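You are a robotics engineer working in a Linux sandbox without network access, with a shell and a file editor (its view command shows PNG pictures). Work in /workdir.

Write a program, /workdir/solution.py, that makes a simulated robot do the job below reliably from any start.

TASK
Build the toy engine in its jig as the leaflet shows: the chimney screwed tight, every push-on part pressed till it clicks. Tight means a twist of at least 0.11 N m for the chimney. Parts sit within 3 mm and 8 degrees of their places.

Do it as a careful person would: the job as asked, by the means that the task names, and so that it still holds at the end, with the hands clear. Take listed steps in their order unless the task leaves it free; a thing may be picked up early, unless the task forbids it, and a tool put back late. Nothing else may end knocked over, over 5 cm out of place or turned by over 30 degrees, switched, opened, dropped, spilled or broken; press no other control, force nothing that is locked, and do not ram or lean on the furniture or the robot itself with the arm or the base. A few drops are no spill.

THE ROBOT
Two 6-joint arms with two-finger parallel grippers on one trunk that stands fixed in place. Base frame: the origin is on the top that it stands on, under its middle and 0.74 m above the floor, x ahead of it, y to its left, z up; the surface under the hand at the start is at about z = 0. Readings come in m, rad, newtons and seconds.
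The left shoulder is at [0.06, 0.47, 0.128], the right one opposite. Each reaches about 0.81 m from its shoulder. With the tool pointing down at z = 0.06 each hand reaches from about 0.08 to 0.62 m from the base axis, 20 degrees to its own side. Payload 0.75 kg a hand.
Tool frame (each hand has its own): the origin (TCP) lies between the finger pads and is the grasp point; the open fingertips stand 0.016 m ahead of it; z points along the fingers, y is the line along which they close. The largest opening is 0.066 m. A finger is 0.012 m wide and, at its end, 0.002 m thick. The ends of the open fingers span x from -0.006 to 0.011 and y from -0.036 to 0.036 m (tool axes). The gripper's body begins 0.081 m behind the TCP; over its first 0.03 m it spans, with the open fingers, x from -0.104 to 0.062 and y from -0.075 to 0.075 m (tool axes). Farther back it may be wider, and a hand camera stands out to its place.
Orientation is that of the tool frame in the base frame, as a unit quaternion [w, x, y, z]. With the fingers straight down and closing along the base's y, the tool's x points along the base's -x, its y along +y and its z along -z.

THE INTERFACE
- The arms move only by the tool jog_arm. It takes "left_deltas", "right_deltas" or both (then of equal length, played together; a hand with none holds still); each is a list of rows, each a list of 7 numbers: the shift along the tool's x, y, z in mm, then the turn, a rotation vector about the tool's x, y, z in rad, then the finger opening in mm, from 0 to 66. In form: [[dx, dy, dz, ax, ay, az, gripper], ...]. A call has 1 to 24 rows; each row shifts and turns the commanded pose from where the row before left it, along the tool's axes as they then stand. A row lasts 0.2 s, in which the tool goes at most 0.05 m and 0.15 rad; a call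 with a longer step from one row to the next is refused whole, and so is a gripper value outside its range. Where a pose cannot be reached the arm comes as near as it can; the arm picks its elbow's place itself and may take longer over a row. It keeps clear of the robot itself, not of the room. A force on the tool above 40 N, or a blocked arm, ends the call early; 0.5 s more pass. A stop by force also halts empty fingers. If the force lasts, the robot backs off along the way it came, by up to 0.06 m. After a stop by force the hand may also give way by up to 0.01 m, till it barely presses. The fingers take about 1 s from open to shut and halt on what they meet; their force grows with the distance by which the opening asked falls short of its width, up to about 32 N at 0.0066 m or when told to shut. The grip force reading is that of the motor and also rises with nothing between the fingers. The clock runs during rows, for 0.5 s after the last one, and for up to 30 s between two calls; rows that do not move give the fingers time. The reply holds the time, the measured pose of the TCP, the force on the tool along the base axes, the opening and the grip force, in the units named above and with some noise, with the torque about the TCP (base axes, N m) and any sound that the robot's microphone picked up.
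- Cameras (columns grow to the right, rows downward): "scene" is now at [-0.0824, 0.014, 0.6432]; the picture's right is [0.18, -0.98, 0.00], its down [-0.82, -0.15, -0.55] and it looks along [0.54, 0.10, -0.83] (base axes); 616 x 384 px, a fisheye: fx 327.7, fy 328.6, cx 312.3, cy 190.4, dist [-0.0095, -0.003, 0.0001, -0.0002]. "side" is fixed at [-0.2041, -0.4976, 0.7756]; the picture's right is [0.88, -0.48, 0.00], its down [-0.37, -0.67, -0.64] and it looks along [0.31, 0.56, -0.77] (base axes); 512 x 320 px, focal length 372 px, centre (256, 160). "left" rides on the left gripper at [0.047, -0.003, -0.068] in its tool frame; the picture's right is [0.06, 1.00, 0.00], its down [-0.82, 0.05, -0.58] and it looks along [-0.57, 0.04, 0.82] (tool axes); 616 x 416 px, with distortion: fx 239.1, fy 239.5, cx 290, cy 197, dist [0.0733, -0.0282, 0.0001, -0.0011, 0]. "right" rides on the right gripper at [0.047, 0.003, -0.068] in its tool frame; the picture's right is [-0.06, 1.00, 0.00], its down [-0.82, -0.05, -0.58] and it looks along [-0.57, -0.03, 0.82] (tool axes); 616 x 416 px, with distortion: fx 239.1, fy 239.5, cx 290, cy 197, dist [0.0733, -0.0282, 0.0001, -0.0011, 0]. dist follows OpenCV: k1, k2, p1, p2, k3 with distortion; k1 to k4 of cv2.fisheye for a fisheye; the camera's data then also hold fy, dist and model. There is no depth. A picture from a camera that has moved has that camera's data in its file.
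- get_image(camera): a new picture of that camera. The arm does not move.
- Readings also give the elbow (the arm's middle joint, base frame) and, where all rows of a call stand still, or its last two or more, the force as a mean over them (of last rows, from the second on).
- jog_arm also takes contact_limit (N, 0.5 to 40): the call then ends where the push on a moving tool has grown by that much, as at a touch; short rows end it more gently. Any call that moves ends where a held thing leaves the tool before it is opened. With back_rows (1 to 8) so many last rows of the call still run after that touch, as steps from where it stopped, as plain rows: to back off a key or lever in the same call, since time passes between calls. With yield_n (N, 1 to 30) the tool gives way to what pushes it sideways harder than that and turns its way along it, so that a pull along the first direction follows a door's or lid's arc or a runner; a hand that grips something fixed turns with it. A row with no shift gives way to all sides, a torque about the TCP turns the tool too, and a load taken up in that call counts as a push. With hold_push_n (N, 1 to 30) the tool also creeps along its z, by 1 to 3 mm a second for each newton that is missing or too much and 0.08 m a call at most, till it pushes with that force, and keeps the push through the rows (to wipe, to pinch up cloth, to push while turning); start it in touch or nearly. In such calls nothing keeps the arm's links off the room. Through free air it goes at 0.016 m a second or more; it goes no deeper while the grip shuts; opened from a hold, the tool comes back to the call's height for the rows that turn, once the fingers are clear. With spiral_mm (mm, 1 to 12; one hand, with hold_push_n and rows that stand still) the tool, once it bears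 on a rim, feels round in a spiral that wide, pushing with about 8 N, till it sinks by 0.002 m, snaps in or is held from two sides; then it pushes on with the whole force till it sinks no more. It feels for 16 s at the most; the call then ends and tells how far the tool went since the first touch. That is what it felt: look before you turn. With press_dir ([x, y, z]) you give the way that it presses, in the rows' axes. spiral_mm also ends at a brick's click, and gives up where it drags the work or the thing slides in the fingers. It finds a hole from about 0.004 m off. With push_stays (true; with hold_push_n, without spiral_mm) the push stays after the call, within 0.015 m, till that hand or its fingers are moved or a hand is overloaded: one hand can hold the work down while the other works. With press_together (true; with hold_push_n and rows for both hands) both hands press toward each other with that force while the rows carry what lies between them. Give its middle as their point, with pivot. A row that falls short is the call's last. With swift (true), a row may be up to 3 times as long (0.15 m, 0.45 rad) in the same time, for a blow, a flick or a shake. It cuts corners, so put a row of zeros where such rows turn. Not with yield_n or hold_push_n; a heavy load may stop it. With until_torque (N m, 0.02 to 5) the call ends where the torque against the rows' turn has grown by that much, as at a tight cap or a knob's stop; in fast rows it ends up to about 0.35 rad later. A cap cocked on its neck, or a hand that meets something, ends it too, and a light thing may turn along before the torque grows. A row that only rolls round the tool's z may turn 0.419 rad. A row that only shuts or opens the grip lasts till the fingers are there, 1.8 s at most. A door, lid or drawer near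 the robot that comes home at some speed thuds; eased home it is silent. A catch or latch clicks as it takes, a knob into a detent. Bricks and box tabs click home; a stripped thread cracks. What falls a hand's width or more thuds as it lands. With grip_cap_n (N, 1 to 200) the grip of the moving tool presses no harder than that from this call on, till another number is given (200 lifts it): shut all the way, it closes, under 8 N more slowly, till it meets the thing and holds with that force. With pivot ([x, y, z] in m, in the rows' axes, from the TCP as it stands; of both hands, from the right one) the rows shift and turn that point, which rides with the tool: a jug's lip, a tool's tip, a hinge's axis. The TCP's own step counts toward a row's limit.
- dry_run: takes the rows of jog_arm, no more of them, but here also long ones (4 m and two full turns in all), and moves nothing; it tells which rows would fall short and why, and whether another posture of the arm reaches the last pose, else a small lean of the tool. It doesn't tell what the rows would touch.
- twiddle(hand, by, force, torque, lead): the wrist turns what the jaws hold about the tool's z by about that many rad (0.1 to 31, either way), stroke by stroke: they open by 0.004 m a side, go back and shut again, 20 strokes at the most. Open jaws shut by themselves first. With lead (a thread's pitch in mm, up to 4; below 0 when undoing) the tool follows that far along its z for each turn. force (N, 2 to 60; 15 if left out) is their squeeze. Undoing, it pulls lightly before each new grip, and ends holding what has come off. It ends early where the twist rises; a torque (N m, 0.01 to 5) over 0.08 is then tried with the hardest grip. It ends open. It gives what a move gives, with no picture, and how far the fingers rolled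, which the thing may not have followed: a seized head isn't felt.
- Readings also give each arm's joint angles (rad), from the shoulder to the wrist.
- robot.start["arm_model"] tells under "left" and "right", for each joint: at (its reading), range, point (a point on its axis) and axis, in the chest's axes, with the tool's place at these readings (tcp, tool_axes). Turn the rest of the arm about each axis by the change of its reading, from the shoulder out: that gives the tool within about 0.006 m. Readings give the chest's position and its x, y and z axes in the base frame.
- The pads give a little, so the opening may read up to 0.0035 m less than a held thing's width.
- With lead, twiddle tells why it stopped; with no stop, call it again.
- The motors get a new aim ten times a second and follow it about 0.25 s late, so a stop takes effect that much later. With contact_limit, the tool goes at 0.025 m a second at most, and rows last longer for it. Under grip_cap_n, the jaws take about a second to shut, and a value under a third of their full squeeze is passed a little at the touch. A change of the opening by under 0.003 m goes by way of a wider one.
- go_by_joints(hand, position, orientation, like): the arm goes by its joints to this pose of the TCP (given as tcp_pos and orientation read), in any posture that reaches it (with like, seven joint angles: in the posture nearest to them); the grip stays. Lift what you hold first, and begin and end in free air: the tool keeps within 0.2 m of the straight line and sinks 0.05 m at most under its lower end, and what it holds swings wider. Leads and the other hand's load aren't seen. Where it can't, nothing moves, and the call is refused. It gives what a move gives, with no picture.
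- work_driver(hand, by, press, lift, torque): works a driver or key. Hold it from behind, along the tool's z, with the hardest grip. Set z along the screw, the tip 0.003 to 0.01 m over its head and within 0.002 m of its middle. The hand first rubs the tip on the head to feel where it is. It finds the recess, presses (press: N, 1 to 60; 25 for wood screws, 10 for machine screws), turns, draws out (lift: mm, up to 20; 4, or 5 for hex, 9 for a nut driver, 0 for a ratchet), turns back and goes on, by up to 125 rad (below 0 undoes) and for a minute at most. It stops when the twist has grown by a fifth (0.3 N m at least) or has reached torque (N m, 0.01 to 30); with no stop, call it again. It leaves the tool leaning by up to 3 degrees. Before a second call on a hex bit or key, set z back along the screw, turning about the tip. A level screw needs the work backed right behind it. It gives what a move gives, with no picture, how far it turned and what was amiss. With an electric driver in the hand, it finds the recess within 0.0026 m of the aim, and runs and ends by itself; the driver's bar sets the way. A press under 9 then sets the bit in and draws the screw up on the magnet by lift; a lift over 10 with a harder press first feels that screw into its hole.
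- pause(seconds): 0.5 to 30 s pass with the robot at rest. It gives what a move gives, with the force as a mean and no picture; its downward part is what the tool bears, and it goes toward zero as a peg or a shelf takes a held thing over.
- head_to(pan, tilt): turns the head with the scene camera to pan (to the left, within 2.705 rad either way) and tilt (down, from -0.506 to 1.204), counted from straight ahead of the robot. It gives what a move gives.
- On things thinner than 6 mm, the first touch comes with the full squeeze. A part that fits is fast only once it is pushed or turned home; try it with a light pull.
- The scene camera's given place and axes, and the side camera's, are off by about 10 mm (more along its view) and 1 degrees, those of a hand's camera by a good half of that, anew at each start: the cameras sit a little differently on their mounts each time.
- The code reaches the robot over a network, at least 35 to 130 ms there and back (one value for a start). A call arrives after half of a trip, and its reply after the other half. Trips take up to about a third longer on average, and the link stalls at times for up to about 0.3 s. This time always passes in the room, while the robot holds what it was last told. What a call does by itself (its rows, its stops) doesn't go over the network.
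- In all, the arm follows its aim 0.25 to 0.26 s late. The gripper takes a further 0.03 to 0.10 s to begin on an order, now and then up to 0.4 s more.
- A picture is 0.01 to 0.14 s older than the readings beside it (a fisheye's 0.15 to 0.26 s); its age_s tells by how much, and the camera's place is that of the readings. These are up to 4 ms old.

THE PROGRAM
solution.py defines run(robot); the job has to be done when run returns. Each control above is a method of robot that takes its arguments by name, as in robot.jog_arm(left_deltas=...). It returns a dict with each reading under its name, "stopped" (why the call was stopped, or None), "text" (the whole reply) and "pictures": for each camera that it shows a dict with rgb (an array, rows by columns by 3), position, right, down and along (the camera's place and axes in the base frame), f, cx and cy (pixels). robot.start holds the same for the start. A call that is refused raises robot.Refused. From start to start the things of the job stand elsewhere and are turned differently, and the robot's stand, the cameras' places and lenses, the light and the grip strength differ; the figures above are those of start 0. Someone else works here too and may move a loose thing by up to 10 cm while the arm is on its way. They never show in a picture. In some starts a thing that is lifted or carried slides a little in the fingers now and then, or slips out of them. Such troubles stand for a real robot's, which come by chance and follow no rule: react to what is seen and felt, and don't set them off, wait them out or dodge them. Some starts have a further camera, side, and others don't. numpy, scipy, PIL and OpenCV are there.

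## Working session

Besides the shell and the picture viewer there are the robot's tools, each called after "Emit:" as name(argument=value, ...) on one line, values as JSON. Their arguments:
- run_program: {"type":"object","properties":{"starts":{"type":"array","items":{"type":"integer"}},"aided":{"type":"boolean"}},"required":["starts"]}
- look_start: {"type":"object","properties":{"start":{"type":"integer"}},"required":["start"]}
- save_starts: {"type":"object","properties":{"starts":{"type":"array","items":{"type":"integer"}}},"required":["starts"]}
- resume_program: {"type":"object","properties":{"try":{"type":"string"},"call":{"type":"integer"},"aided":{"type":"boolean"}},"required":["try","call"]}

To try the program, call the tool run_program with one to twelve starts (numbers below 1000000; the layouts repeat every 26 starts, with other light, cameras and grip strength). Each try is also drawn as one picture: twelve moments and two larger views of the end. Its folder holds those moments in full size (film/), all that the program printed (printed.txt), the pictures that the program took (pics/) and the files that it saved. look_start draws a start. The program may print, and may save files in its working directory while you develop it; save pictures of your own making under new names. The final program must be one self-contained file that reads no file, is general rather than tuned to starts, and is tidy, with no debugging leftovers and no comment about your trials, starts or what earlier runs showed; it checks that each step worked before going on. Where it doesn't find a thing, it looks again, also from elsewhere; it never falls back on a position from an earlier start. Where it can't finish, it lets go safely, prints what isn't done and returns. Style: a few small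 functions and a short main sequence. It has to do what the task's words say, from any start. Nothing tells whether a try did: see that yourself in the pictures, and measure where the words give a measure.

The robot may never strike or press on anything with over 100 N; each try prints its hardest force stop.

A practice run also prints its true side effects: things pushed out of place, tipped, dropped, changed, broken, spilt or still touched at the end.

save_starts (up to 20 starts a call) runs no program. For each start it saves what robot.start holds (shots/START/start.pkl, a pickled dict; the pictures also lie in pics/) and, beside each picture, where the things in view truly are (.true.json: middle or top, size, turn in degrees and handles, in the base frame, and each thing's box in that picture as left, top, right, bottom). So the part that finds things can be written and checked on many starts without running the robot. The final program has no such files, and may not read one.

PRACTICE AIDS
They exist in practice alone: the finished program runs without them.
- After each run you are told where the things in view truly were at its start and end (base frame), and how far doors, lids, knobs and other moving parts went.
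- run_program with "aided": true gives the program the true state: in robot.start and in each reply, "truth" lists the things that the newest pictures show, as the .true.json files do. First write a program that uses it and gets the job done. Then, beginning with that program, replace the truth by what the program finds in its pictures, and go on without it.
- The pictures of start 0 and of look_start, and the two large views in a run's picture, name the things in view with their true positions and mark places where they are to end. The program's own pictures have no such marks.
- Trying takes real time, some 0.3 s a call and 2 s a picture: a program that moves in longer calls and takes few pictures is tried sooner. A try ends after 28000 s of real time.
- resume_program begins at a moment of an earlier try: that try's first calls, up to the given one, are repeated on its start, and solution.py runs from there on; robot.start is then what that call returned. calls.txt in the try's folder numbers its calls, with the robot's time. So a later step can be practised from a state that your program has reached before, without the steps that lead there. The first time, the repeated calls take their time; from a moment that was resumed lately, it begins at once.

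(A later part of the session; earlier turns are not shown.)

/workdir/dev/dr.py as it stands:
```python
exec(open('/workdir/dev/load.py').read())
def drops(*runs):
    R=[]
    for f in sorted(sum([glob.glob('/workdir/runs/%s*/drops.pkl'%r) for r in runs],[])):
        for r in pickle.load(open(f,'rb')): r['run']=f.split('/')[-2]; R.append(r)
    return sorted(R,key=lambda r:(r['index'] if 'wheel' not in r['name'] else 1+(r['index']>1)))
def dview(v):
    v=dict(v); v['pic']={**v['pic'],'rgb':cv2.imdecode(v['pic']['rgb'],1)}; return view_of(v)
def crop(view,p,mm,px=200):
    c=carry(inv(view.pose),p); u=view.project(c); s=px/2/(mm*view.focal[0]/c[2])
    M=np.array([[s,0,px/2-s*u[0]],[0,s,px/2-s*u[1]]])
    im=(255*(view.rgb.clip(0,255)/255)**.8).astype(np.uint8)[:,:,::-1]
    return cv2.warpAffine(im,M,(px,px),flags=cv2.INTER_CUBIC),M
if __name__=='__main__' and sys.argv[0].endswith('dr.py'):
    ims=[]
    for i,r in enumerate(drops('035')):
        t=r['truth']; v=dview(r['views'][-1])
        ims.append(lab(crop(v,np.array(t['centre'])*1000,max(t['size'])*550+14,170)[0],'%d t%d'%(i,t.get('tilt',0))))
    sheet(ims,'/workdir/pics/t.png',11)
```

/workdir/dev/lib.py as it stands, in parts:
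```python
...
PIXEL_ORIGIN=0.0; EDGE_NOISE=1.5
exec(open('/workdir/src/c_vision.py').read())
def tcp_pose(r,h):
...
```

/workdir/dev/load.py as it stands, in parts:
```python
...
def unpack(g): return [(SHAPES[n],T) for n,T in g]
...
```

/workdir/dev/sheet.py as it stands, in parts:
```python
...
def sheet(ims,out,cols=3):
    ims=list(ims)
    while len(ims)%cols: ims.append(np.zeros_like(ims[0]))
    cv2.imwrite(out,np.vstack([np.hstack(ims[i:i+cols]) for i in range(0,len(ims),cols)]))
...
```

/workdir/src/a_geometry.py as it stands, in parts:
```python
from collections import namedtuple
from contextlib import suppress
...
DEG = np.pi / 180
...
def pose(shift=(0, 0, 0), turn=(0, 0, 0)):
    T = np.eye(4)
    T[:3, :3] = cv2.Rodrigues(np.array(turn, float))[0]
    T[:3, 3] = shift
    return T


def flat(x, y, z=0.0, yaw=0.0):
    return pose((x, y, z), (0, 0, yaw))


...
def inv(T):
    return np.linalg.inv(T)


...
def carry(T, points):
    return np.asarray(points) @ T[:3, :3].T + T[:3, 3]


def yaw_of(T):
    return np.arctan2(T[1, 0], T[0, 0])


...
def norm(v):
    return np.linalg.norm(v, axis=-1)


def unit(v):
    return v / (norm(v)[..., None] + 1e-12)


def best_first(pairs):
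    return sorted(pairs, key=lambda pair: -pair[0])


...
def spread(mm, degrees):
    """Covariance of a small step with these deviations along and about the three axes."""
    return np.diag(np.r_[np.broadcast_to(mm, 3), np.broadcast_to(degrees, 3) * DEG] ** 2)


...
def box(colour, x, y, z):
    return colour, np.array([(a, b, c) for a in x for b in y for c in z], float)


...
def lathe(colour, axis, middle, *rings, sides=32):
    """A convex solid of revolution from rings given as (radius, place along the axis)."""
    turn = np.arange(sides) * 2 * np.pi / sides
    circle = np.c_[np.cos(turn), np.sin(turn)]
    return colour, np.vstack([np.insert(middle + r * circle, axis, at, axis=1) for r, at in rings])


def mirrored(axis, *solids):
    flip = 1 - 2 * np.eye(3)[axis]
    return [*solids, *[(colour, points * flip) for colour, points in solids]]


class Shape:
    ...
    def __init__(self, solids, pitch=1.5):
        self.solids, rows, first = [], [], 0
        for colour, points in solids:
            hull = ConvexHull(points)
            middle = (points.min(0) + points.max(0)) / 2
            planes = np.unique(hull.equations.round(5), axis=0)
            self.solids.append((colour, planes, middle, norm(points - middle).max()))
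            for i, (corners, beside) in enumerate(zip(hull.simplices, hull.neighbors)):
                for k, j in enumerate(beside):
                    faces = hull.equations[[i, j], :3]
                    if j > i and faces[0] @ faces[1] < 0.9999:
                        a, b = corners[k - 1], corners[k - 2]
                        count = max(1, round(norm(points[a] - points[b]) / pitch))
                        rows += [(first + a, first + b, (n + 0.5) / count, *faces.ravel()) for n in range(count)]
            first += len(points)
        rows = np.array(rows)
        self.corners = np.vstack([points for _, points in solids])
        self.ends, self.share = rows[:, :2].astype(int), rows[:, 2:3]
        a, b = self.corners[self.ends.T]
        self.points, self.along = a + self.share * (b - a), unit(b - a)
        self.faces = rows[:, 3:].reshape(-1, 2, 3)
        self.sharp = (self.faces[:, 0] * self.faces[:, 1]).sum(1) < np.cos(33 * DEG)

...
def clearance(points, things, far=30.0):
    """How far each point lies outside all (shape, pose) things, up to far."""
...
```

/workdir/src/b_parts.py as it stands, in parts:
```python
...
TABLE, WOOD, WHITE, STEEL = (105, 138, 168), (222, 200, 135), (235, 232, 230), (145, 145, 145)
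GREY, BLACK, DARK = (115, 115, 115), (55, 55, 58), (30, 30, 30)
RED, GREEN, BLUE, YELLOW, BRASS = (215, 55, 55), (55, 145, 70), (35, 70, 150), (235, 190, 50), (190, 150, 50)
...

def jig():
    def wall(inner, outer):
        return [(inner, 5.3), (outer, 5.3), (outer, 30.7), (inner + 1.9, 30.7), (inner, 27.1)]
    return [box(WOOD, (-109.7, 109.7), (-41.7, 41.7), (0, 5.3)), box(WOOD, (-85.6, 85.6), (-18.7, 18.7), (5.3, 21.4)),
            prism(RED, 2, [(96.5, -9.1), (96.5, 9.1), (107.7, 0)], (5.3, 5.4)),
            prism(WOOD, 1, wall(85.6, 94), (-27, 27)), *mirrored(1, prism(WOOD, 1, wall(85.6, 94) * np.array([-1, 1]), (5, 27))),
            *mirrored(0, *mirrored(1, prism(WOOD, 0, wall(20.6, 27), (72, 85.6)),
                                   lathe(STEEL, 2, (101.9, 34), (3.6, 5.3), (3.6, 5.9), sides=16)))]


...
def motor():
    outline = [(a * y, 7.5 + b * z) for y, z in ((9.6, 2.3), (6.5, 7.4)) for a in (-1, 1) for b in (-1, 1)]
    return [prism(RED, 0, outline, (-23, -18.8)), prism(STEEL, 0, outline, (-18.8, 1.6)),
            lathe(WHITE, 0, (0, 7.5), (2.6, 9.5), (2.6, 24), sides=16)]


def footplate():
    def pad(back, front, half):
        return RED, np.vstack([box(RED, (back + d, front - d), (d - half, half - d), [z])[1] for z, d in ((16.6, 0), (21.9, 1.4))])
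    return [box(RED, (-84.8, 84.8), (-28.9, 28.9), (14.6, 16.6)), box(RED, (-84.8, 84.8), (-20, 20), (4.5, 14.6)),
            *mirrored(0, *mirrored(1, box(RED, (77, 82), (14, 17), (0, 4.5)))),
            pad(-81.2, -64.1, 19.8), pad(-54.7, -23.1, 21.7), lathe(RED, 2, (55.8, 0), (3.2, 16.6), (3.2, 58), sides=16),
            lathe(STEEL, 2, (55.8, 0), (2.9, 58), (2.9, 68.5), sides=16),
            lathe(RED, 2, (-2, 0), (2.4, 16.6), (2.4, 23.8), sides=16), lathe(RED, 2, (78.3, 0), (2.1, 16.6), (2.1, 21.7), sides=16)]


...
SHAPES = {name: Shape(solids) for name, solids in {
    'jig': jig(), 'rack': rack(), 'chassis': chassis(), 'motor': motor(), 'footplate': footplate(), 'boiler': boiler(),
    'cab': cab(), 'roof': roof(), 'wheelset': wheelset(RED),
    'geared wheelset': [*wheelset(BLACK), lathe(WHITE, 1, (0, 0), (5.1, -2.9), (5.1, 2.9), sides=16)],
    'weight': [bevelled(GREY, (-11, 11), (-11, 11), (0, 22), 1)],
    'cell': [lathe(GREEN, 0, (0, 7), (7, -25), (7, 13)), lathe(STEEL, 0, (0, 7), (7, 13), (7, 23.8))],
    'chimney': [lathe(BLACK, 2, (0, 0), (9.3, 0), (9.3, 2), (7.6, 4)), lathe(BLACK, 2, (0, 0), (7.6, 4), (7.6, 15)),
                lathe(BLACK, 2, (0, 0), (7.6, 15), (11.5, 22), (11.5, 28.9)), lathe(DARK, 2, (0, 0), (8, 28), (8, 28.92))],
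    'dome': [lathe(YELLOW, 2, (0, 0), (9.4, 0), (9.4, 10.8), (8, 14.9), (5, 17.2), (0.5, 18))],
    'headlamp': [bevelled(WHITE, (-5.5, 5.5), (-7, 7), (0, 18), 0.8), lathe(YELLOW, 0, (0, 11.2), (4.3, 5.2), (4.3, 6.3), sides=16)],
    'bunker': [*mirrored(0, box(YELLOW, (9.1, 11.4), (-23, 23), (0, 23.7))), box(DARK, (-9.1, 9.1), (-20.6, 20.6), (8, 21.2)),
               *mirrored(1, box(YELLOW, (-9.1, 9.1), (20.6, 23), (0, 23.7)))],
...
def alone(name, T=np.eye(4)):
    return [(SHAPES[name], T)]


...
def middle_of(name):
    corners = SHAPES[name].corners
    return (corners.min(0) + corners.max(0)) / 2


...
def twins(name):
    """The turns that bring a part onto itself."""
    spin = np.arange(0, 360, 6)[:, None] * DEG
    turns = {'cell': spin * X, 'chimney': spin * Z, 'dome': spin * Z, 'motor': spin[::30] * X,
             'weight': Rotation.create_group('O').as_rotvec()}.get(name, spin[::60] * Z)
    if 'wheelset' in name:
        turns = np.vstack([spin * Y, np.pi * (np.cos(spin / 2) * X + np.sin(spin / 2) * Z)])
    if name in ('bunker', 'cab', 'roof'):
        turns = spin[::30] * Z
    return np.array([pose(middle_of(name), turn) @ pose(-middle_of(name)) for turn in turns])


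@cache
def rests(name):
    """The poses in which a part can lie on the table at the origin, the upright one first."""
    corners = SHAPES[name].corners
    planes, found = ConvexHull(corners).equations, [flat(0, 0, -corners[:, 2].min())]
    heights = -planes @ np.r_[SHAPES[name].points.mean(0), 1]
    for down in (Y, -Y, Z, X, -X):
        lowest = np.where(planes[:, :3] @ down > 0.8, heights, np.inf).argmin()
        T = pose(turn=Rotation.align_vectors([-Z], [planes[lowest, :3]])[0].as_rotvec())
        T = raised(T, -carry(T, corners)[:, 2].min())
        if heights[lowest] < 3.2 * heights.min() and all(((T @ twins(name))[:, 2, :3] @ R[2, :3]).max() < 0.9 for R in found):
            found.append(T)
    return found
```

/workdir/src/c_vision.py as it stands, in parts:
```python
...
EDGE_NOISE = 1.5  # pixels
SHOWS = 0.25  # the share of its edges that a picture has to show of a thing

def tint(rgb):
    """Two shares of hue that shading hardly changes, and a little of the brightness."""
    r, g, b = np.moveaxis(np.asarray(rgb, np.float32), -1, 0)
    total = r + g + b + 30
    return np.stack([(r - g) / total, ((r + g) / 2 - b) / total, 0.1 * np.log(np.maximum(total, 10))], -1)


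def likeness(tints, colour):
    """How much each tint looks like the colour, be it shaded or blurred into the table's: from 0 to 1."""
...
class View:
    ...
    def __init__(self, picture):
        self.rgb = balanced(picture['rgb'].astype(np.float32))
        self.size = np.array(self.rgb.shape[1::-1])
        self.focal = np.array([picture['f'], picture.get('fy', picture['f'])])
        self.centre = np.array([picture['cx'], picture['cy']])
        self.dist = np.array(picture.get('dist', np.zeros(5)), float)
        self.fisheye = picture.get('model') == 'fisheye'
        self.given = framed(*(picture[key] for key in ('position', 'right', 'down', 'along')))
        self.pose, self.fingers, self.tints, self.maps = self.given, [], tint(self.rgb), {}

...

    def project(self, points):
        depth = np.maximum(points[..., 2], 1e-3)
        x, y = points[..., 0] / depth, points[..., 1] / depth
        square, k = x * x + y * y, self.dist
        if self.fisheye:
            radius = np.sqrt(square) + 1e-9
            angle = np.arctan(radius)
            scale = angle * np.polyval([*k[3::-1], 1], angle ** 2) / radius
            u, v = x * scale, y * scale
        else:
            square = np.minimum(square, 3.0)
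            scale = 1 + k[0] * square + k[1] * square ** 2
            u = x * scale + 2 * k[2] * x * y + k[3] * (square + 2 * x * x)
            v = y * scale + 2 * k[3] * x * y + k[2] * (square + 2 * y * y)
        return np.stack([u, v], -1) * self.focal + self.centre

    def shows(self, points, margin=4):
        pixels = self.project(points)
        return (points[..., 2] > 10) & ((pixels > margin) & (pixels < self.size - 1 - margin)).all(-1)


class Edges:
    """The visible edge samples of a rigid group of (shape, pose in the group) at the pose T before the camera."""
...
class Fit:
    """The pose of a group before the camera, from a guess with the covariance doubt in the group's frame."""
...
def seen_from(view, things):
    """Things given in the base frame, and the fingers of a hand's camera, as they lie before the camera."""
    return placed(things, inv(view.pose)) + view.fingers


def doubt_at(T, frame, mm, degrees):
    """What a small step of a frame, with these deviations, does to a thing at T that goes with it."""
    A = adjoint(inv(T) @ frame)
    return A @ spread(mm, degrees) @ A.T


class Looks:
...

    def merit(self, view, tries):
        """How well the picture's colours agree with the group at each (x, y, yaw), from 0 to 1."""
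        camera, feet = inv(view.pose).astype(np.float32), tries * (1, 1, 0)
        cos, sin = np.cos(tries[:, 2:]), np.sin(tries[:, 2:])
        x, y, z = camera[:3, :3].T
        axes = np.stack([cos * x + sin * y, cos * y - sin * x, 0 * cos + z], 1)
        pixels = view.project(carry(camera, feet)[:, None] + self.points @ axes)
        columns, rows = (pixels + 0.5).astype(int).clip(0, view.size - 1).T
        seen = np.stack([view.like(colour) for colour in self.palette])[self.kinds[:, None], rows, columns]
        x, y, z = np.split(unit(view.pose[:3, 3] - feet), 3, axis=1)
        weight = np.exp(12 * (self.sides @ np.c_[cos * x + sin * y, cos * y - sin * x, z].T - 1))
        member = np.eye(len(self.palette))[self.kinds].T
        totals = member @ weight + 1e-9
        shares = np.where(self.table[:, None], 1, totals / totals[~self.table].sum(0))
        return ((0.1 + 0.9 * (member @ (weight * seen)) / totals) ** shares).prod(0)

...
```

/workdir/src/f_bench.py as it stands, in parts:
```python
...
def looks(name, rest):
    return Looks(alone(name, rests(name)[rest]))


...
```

View /workdir/pics/t.png

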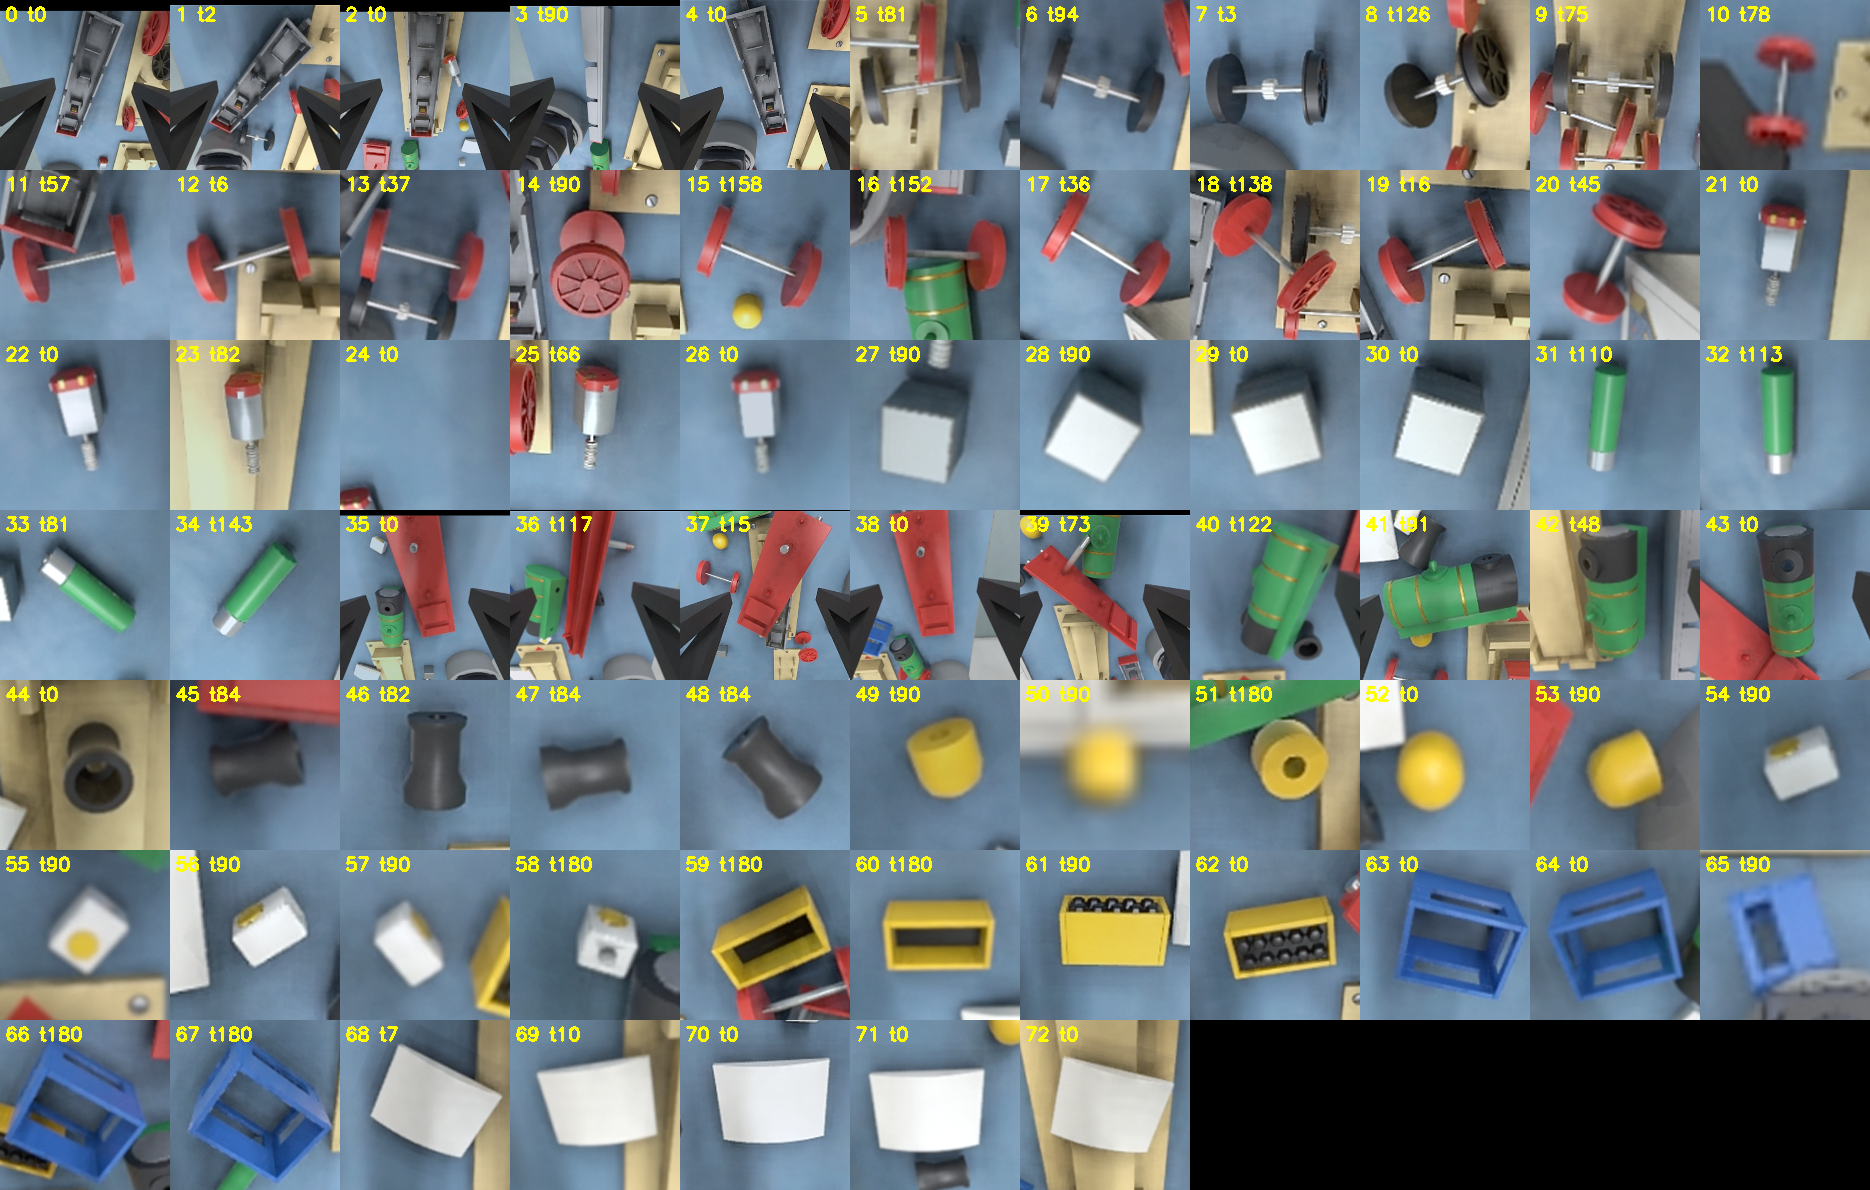

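```bash
cd /workdir && cat > dev/t5.py <<'EOF'
exec(open('/workdir/dev/dr.py').read())
R=drops('035'); ims=[]
for i in (22,25,23,3,36,40,51,58,59,60):
    r=R[i]; t=r['truth']; v=dview(r['views'][-1])
    ims.append(lab(crop(v,np.array(t['centre'])*1000,max(t['size'])*520+5,370)[0],'%d t%d'%(i,t.get('tilt',0))))
sheet(ims,'/workdir/pics/t.png',5)
for n in dict.fromkeys(p.name for p in WORKS+BODY): print(n,[(T[2,:3].round(2)) for T in rests(n)])
EOF
python dev/t5.py; grep -B12 -A3 "TROUBLE cell" runs/035_start59/log.txt | cut -c1-220; grep -B12 -A3 "TROUBLE bunker" runs/035_start62/log.txt | cut -c1-220
```

```text
chassis [array([0., 0., 1.]), array([ 0., -1.,  0.]), array([0., 1., 0.]), array([-0.,  0., -1.])]
geared wheelset [array([0., 0., 1.]), array([ 0., -1.,  0.])]
wheelset [array([0., 0., 1.]), array([ 0., -1.,  0.])]
motor [array([0., 0., 1.]), array([ 0.  , -0.85,  0.52]), array([0.  , 0.85, 0.52]), array([1., 0., 0.])]
weight [array([0., 0., 1.])]
cell [array([0., 0., 1.])]
footplate [array([0., 0., 1.]), array([ 0.  , -0.89, -0.45]), array([ 0.  ,  0.89, -0.45]), array([ 0.33,  0.  , -0.94]), array([-0.89,  0.  , -0.45])]
boiler [array([0., 0., 1.]), array([ 0.  , -0.86, -0.51]), array([ 0.  ,  0.86, -0.51]), array([-0.05,  0.54, -0.84]), array([-1.,  0.,  0.]), array([1., 0., 0.])]
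chimney [array([0., 0., 1.]), array([-0.47, -0.88,  0.1 ]), array([-0.,  0., -1.])]
dome [array([0., 0., 1.]), array([ 0.27, -0.91, -0.32]), array([ 0.17,  0.05, -0.98])]
headlamp [array([0., 0., 1.]), array([ 0., -1.,  0.]), array([0., 1., 0.]), array([-0.,  0., -1.]), array([-1.,  0.,  0.]), array([1., 0., 0.])]
bunker [array([0., 0., 1.]), array([ 0., -1.,  0.]), array([-0.,  0., -1.]), array([-1.,  0.,  0.])]
cab [array([0., 0., 1.]), array([ 0., -1.,  0.]), array([-0.,  0., -1.]), array([-1.,  0.,  0.])]
roof [array([0., 0., 1.]), array([ 0.  ,  0.04, -1.  ])]
[124] grasp 19.02 True 14 [ 7.13 0. 19.21 0. 18. 0. ] [ [106., 184., 99.] ,  [135., 265., 92.] ,  [165., 347., 86.] ,  [165., 347., 86.] ]
[126] near 0.28 [( 0.31 ,  [ 0., 3., 0., 0., 0., -0.]  , ( 0.3 ,  [ 0., 3., 0., 0., 0., -0.]  ]
[126] see cell 0.74 122 [ 0.01 0.01 0.24 0. 0.01 -0.04]
[129] see cell 0.79 122 [ 0.59 -0.18 0.18 -0. 0. 0.07]
[132] gripped 13.4 [-0.33 0.28 -0.66]
[134] held [ 0.66 ] [-0.16 -0. 0.31 0. 0.34 -0.02]
[137] way [ [165., 367., 50.] ,  [166., 362., 65.] ,  [168., 357., 79.] ,  [168., 357., 79.] ]
[138] FALL cell [155.9 356.48 63.55 -51.16 12.39 -87.9 ]
[145] way [ [192., 418., 145.] ,  [221., 429., 143.] ,  [250., 440., 140.] ,  [250., 440., 140.] ]
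[148] anchor 0.67 [ 3.31 1.47 -11.9 -0.04 0.32 0.51]
[148] TRUTH {'name': 'green cell', 'centre': [0.132, 0.335, 0.012], 'size': [0.05, 0.014, 0.014], 'yaw': -75.0, 'tilt': 179, 'foot_top_z': [0.005, 0.02]}
[150]  >> jog_arm ["left hand out of reach, approached as far as the arm can: row 6 (row 6: the arm would meet the robot's body; short by 0.007 m and 0.0 rad "]
[150] TROUBLE cell out of reach
[156] grasp 24.98 True 57 [ 2.3 0. 6. 0. -0. 0. ] [ [153., 364., 142.] ,  [205., 284., 122.] ,  [137., 204., 102.] ,  [137., 204., 102.] ]
[158] see wheelset 0.64 192 [-0.67 1.08 -0.18 0.01 -0. -0.52]
[161] see wheelset 0.64 229 [ 0.62 -0.22 0.18 -0.05 -0. -0.09]
[434] held [ 0.72 ] [-0.37 0.08 -0.49 0.03 -0.1 -0.19]
[437] way [ [ 56., -236., 60.] ,  [ -4., -236., 80.] ,  [ 56., -236., 100.] ,  [ 56., -236., 100.] ]
[438] FALL footplate [ 37.94 -245.67 69.59 -4.65 51.11 -76.74]
[445] way [ [ 41., -314., 159.] ,  [ 205., -377., 150.] ,  [ 250., -440., 140.] ,  [ 250., -440., 140.] ]
[448] anchor 0.68 [ 4.24 0.12 -10.13 -0.63 0.42 -0.6 ]
[448] TRUTH {'name': 'red footplate', 'centre': [0.021, -0.228, 0.035], 'size': [0.17, 0.058, 0.069], 'yaw': -86.0, 'tilt': 0, 'foot_top_z': [0.0, 0.069]}
[451] grasp -16.1 True 46 [ 3.31 0. 23.16 31.26 0. 177.27] None
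[451] grasp -28.24 True 46 [ 1.08 0. 22.93 18.82 0. 179.01] None
[452] grasp -31.84 True 46 [ 1.08 0. 22.93 18.82 0. 179.01] [ [ 25., -264., 115.] ,  [ 91., -208., 103.] ,  [ 157., -151., 91.] ,  [ 157., -151., 91.] ]
[454] near 0.14 [( 0.16 ,  [-2., 2., 0., 0., 0., -5.]  , ( 0.05 ,  [-12., 15., 0., -0., -0., -96.]  ]
[454] see bunker 0.61 234 [ 0.34 0.04 0.84 -0.01 -0.03 -0.12]
[459]  >> jog_arm ['stopped in row 3 (right hand : the force on the tool passed its limit at 40 N (the readings are from after the stop ; the commanded pose is now the measured one']
[459] TROUBLE bunker stopped in row 3 (right hand : the force on the tool passed its limit at 40 N (the readings are from after the stop ; the commanded pose is now the measured one
[465] grasp 20.55 True 36 [ 18.7 0. 31. 0. -0. 180. ] [ [ 162., -141., 100.] ,  [ 123., -126., 101.] ,  [ 83., -110., 101.] ,  [ 83., -110., 101.] ]
[467] near 0.13 [( 0.14 ,  [-1., -1., 0., 0., 0., 6.]  , ( 0.14 ,  [-1., -1., 0., 0., 0., 6.]  ]
[467] see boiler 0.59 360 [ 0.03 -0.13 0.02 0.04 0.03 0.16]
```

View /workdir/pics/t.png

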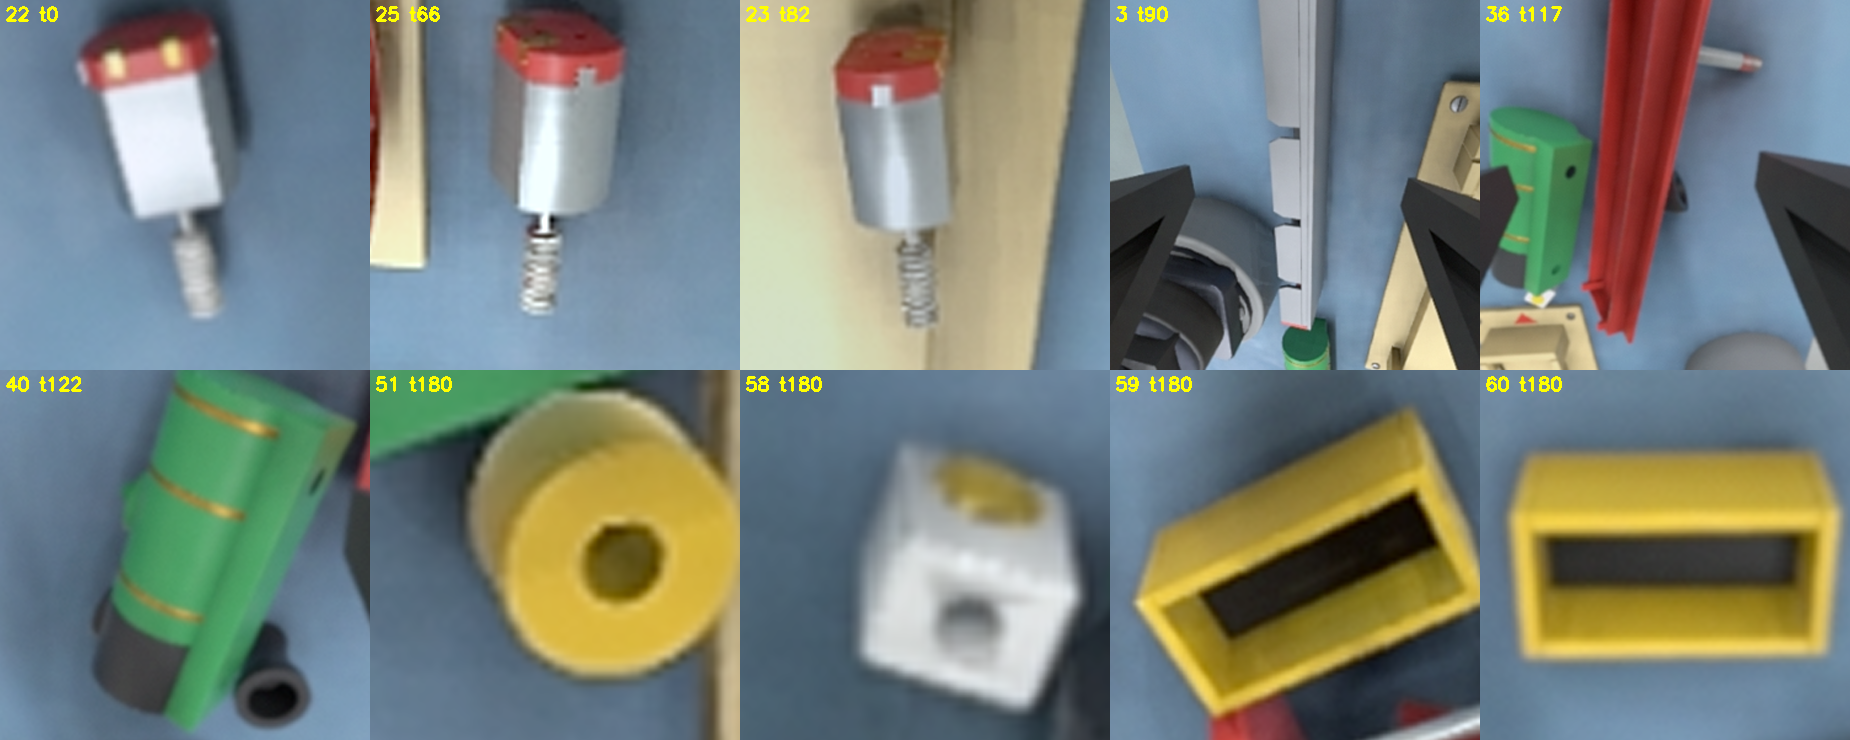

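```bash
cd /workdir && python - <<'EOF'
p='src/a_geometry.py'; s=open(p).read()
s=s.replace("        self.solids, rows, first = [], [], 0\n","        self.pieces, self.solids, rows, first = solids, [], [], 0\n")
open(p,'w').write(s)

p='src/b_parts.py'; s=open(p).read()
s=s.replace('''            lathe(WHITE, 0, (0, 7.5), (2.6, 9.5), (2.6, 24), sides=16)]
''','''            lathe(WHITE, 0, (0, 7.5), (2.6, 9.5), (2.6, 24), sides=16), *mirrored(1, box(BRASS, (-23, -20), (2.5, 4.7), (14, 15)))]
''')
s=s.replace('''(14.6, 16.6)), box(RED, (-84.8, 84.8), (-20, 20), (4.5, 14.6)),
''','''(14.6, 16.6)), *mirrored(1, box(RED, (-84.8, 84.8), (17.8, 20), (4.5, 14.6))),
''')
s=s.replace('''(8, 14.9), (5, 17.2), (0.5, 18))],''','''(8, 14.9), (5, 17.2), (0.5, 18)), hole(SHADED, 3.1)],''')
s=s.replace('''(4.3, 6.3), sides=16)],
    'bunker\'''','''(4.3, 6.3), sides=16),
                 hole(STEEL, 2.5)],
    'bunker\'''')
s=s.replace("(-20.6, 20.6), (8, 21.2))","(-20.6, 20.6), (16, 21.2))")
s=s.replace("lathe(BLACK, 2, (0, 0), (7.6, 4), (7.6, 15)),\n","lathe(BLACK, 2, (0, 0), (7.6, 4), (7.6, 15)), hole(DARK, 3),\n")
s=s.replace("GREY, BLACK, DARK = (115, 115, 115), (55, 55, 58), (30, 30, 30)","GREY, BLACK, DARK, SHADED = (115, 115, 115), (55, 55, 58), (30, 30, 30), (100, 80, 20)")
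s=s.replace('''def jig():''','''def hole(colour, radius):
    """How a hole in a part's underside looks."""
    return lathe(colour, 2, (0, 0), (radius, -0.02), (radius, 1), sides=16)


def jig():''')
s=s.replace(" 'motor': spin[::30] * X,\n             'weight'"," 'weight'").replace("'dome': spin * Z, 'weight': Rotation.create_group('O').as_rotvec()}","'dome': spin * Z,\n             'weight': Rotation.create_group('O').as_rotvec()}")
old=s[s.index("@cache\ndef rests"):]
new='''@cache
def rests(name):
    """The poses in which a part can lie on the table at the origin, the upright one first."""
    ups = {'chassis': [Y, -Y, -Z], 'geared wheelset': [Y], 'wheelset': [Y], 'motor': [-Z, X, Y + 0.3 * Z, -Y + 0.3 * Z],
           'footplate': [Y - Z / 2, -Y - Z / 2, X / 3 - Z], 'boiler': [Y - 0.6 * Z, -Y - 0.6 * Z, X, -X],
           'chimney': [Y + Z / 10, -Z], 'dome': [Y, -Z], 'headlamp': [X, -X, Y, -Y, -Z], 'bunker': [X, Y, -Z],
           'cab': [X, Y, -Z], 'roof': [-Z]}.get(name, [])
    turns = [pose(turn=Rotation.align_vectors([Z], [up])[0].as_rotvec()) for up in [Z, *ups]]
    return [pose(-carry(T, middle_of(name)) * (1, 1, 0) - carry(T, SHAPES[name].corners)[:, 2].min() * Z) @ T for T in turns]
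'''
s=s.replace(old,new)
open(p,'w').write(s)

p='src/c_vision.py'; s=open(p).read()
old=s[s.index("        self.pose, self.fingers, self.tints, self.maps = "):s.index("    def project(self")]
new='''        self.pose, self.fingers, self.tints = self.given, [], tint(self.rgb)
        self.resembles = cache(lambda colour: likeness(self.tints, colour).astype(np.float32))
        self.expect([])

    def expect(self, things):
        """Takes note of the known things, given in the base frame, so that they count as background."""
        self.known, covers = seen_from(self, things), defaultdict(lambda: np.zeros(self.rgb.shape[:2], np.uint8))
        for shape, T in self.known:
            for colour, points in [(None, shape.points)] if shape in SCREENS else shape.pieces:
                points = carry(T, points)
                if (points[:, 2] > 10).any():
                    outline = cv2.convexHull(self.project(points[points[:, 2] > 10]).astype(np.int32))
                    cv2.fillConvexPoly(covers[colour], outline, 1)
        self.hidden, self.maps = covers.pop(None, 0) > 0, {}
        self.explained = np.max([0 * self.resembles(TABLE)] + [cv2.dilate(cover, np.ones((7, 7))) * self.resembles(colour)
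                                                               for colour, cover in covers.items()], 0)

    def like(self, colour):
        """How much each pixel looks like a new thing of this colour, or like background if it is the table's."""
        colour = tuple(colour)
        if colour not in self.maps:
            image = self.resembles(colour)
            image = np.maximum(image, self.explained) if colour == TABLE else image * (1 - 0.85 * self.explained)
            self.maps[colour] = np.where(self.hidden, np.float32(0.15), image)
        return self.maps[colour]

'''
s=s.replace(old,new)
s=s.replace("SHOWS = 0.25","SCREENS = [SHAPES[name] for name in ('finger', 'other finger', 'leaflet')]  # these hide what lies behind them\nSHOWS = 0.25")
old=s[s.index("    def merit(self, view, tries):"):]
new='''    def poses(self, view, tries):
        """The poses of tries given as x, y, yaw, a rise toward the camera and two tilts."""
        T, middles = np.tile(np.eye(4), (len(tries), 1, 1)), tries[:, :3] * (1, 1, 0) + self.height / 2 * Z
        T[:, :3, :3] = Rotation.from_euler('ZXY', tries[:, [2, 4, 5]]).as_matrix()
        T[:, :3, 3] = middles + tries[:, 3:4] * unit(view.pose[:3, 3] - middles) - self.height / 2 * T[:, :3, 2]
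        return T

    def merit(self, view, poses):
        """How well the picture's colours agree with the group at each pose, from 0 to 1."""
        T = (inv(view.pose) @ poses).astype(np.float32)
        pixels = view.project(T[:, None, :3, 3] + self.points @ T[:, :3, :3].transpose(0, 2, 1))
        columns, rows = (pixels + 0.5).astype(int).clip(0, view.size - 1).T
        seen = np.stack([view.like(colour) for colour in self.palette])[self.kinds[:, None], rows, columns]
        weight = np.exp(-12 * (self.sides @ np.einsum('nij,ni->jn', T[:, :3, :3], unit(T[:, :3, 3])) + 1))
        member = np.eye(len(self.palette))[self.kinds].T
        totals = member @ weight + 1e-12
        shares = np.where(self.table[:, None], 1, totals / totals[~self.table].sum(0))
        return ((0.1 + 0.9 * (member @ (weight * seen)) / totals) ** shares).prod(0)

    def leaders(self, tries, merits, count):
        """The best tries at different places."""
        best = []
        while len(best) < count and merits.max() > 0:
            best.append(merits.argmax())
            merits = merits * (norm(tries[:, :2] - tries[best[-1], :2]) > 8 + 0.4 * self.size)
        return tries[best]

    def hunches(self, view, middle, radius):
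        """Places within radius of middle that have the group's colours, with background round them."""
        def share(colour, mm):
            return cv2.blur(view.like(colour), (1 + 2 * int(mm * view.focal[0] / view.pose[2, 3]),) * 2)[rows, columns]

        tries = np.random.default_rng(0).uniform(-1, 1, (int(radius ** 2 / 3), 6)) * (radius, radius, np.pi, 0, 0, 0)
        tries = tries[norm(tries[:, :2]) < radius] + np.r_[middle[:2], 0, 0, 0, 0]
        centres = carry(inv(view.pose), tries[:, :3] * (1, 1, 0) + self.height / 2 * Z)
        columns, rows = view.project(centres).astype(int).clip(0, view.size - 1).T
        near, far, amounts = self.breadth / 2, self.breadth / 2 + 25, np.bincount(self.kinds) * ~self.table
        apart = (far ** 2 * share(TABLE, far) - near ** 2 * share(TABLE, near)) / (far ** 2 - near ** 2)
        own = np.prod([(0.03 + share(colour, near)) ** amount for colour, amount in zip(self.palette, amounts / amounts.sum())], 0)
        hope = (own - 0.03) * (0.05 + apart.clip(0, 1) ** 2) * view.shows(centres)
        return self.leaders(tries[hope > 0.003], hope[hope > 0.003], 24) if hope.max() > 0.006 else tries[:0]

    def polish(self, view, tries, count, askew=False):
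        """Shifts and turns the tries, and tilts them if they may lie askew, to where the colours agree best."""
        random = np.random.default_rng(0)
        for stride, keep in ((0.3, 20), (0.3, 14), (0.3, 8), (0.2, 6), (0.2, 5), (0.1, 4), (0.1, 4), (0.04, count)):
            many = 240 if askew else 60
            jitter = random.standard_normal((many, 1, 6)) * stride * (self.size + 5, self.size + 5, 1.5, 40 * askew, askew, askew)
            jitter[many // 3:] *= 10 ** random.uniform(-1.5, 0, (many - many // 3, 1, 6))
            spun = 40 if keep == 20 else 8
            jitter[:spun, :, 2] += random.integers(1, 16, (spun, 1)) * np.pi / (8 if keep > 10 else 2)
            shift = (jitter[..., 0] + 1j * jitter[..., 1]) * np.exp(1j * tries[:, 2])
            moved = tries + jitter
            moved[..., :2] = tries[:, :2] + np.stack([shift.real, shift.imag], -1)
            tries = np.vstack([tries, *moved]).clip((-1e4, -1e4, -99, 0, -0.8, -0.8), (1e4, 1e4, 99, 70, 0.8, 0.8))
            tries = self.leaders(tries, self.merit(view, self.poses(view, tries)), 1 if askew else keep)
        return tries

    def judge(self, view, T, askew=False):
        """Fits the group that lies near the pose T, flat on the table unless askew; gives a score and its pose."""
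        doubt = doubt_at(T, view.pose, (0.1, 0.1, 6), 0.2) + spread((2 + self.size / 40) * (1 - Z / 2), (8, 8, 7) if askew else (0.5, 0.5, 7))
        fit = Fit(view, self.group, inv(view.pose) @ T, doubt, view.known)
        T = view.pose @ fit.pose
        if not askew:
            x, y, _ = view.pose[:3, 3] + (T - view.pose)[:3, 3] * view.pose[2, 3] / (view.pose - T)[2, 3]
            T = flat(x, y, 0, yaw_of(T))
        return fit.quality * self.merit(view, T[None])[0], T

    def find(self, view, middle, radius, heading=0.0, bias=0.08, count=3, askew=False):
        """Where the group may lie within radius of middle, as (score, pose) pairs, the best first.

        Turns near to heading are favoured by the share bias. With askew it may also lie on other things.
        """
        found, tries = [], self.hunches(view, middle, radius)
        for place in self.polish(view, tries, count) if len(tries) else ():
            poses = self.poses(view, place + np.outer(range(4), np.eye(6)[2]) * np.pi / 2)
            merits = self.merit(view, poses)
            rivals = [self.judge(view, T) for T in poses[merits > 0.75 * merits.max()]]
            if askew and self.support(view, poses[0]) < 12:
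                score, T = self.judge(view, self.poses(view, self.polish(view, place[None], 1, askew))[0], askew)
                rivals.append((score * 0.85 * (self.support(view, T) < 6), T))
            found += best_first((score * (1 + bias * np.cos(yaw_of(T) - heading)), T) for score, T in rivals)[:1]
        return best_first(found)

    def support(self, view, T):
        """How near the group at this pose comes to a known thing."""
        return clearance(carry(inv(view.pose) @ T, self.points[~self.table[self.kinds]]), view.known).min()
'''
s=s.replace(old,new)
open(p,'w').write(s)
p='src/a_geometry.py'; s=open(p).read()
s=s.replace("from collections import namedtuple","from collections import defaultdict, namedtuple")
open(p,'w').write(s)
EOF
cat > dev/det7.py <<'EOF'
exec(open('/workdir/dev/dr.py').read())
R=drops('035'); sel=range(len(R)) if sys.argv[1]=='all' else eval('list(%s)'%sys.argv[1]); which=[int(x) for x in sys.argv[2].split(',')]
ims=[]
def find_all(v,r,mid,rad):
    v.expect(unpack(r['others']))
    return best_first((s,T@rest,i) for i,rest in enumerate(rests(r['name'])) for s,T in looks(r['name'],i).find(v,mid,rad,yaw_of(r['jig']),askew=True))
for i in sel:
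    r=R[i]; t=r['truth']; c=np.array(t['centre'])*1000; o=[]; t0=time.time()
    for k in which:
        if k>=len(r['views']): continue
        v=dview(r['views'][k]); close=k==2
        F=find_all(v,r,c if close else r['where'][:3,3],70 if close else 300)
        err=lambda T: norm(carry(T,middle_of(r['name']))-c)
        if not F: o.append('none'); continue
        s,T,j=F[0]; tilts=np.arccos(np.clip((T@twins(r['name']))[:,2,2],-1,1))/DEG; te=abs(tilts-t.get('tilt',0)).min()
        wrong=[f[0] for f in F if err(f[1])>30]; other=[f[0] for f in F if err(f[1])<=30 and f[2]!=j]
        o.append('%s %.2f e%3.0f t%3.0f (w%.2f o%.2f)'%('ok ' if err(T)<(8 if close else 25) and (te<12 or not close) else 'BAD',s,err(T),te,max(wrong+[0]),max(other+[0])))
        if k==which[-1]:
            im,M=crop(v,c,max(t['size'])*550+14,230); e=Edges(v,alone(r['name']),inv(v.pose)@T)
            for p in e.pixels@M[:,:2].T+M[:,2]: cv2.circle(im,tuple(int(x) for x in p.round()),0,(0,255,0))
            ims.append(lab(im,'%d %.2f'%(i,s)))
    print('%2d %-8s t%3d'%(i,r['name'][:8],t.get('tilt',0)),' | '.join(o),'%.0fs'%(time.time()-t0),flush=True)
if len(sys.argv)>3: sheet(ims,'/workdir/pics/%s.png'%sys.argv[3],8)
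EOF
(python dev/det7.py "range(0,73,2)" 0,1,2 > /tmp/a.txt & python dev/det7.py "range(1,73,2)" 0,1,2 > /tmp/b.txt; wait); cat /tmp/a.txt /tmp/b.txt | sort -n
```

```text
Still running in the background as job /tmp/bash_jobs.1000/b3dd6fd7a5eb (pid 6886).
```

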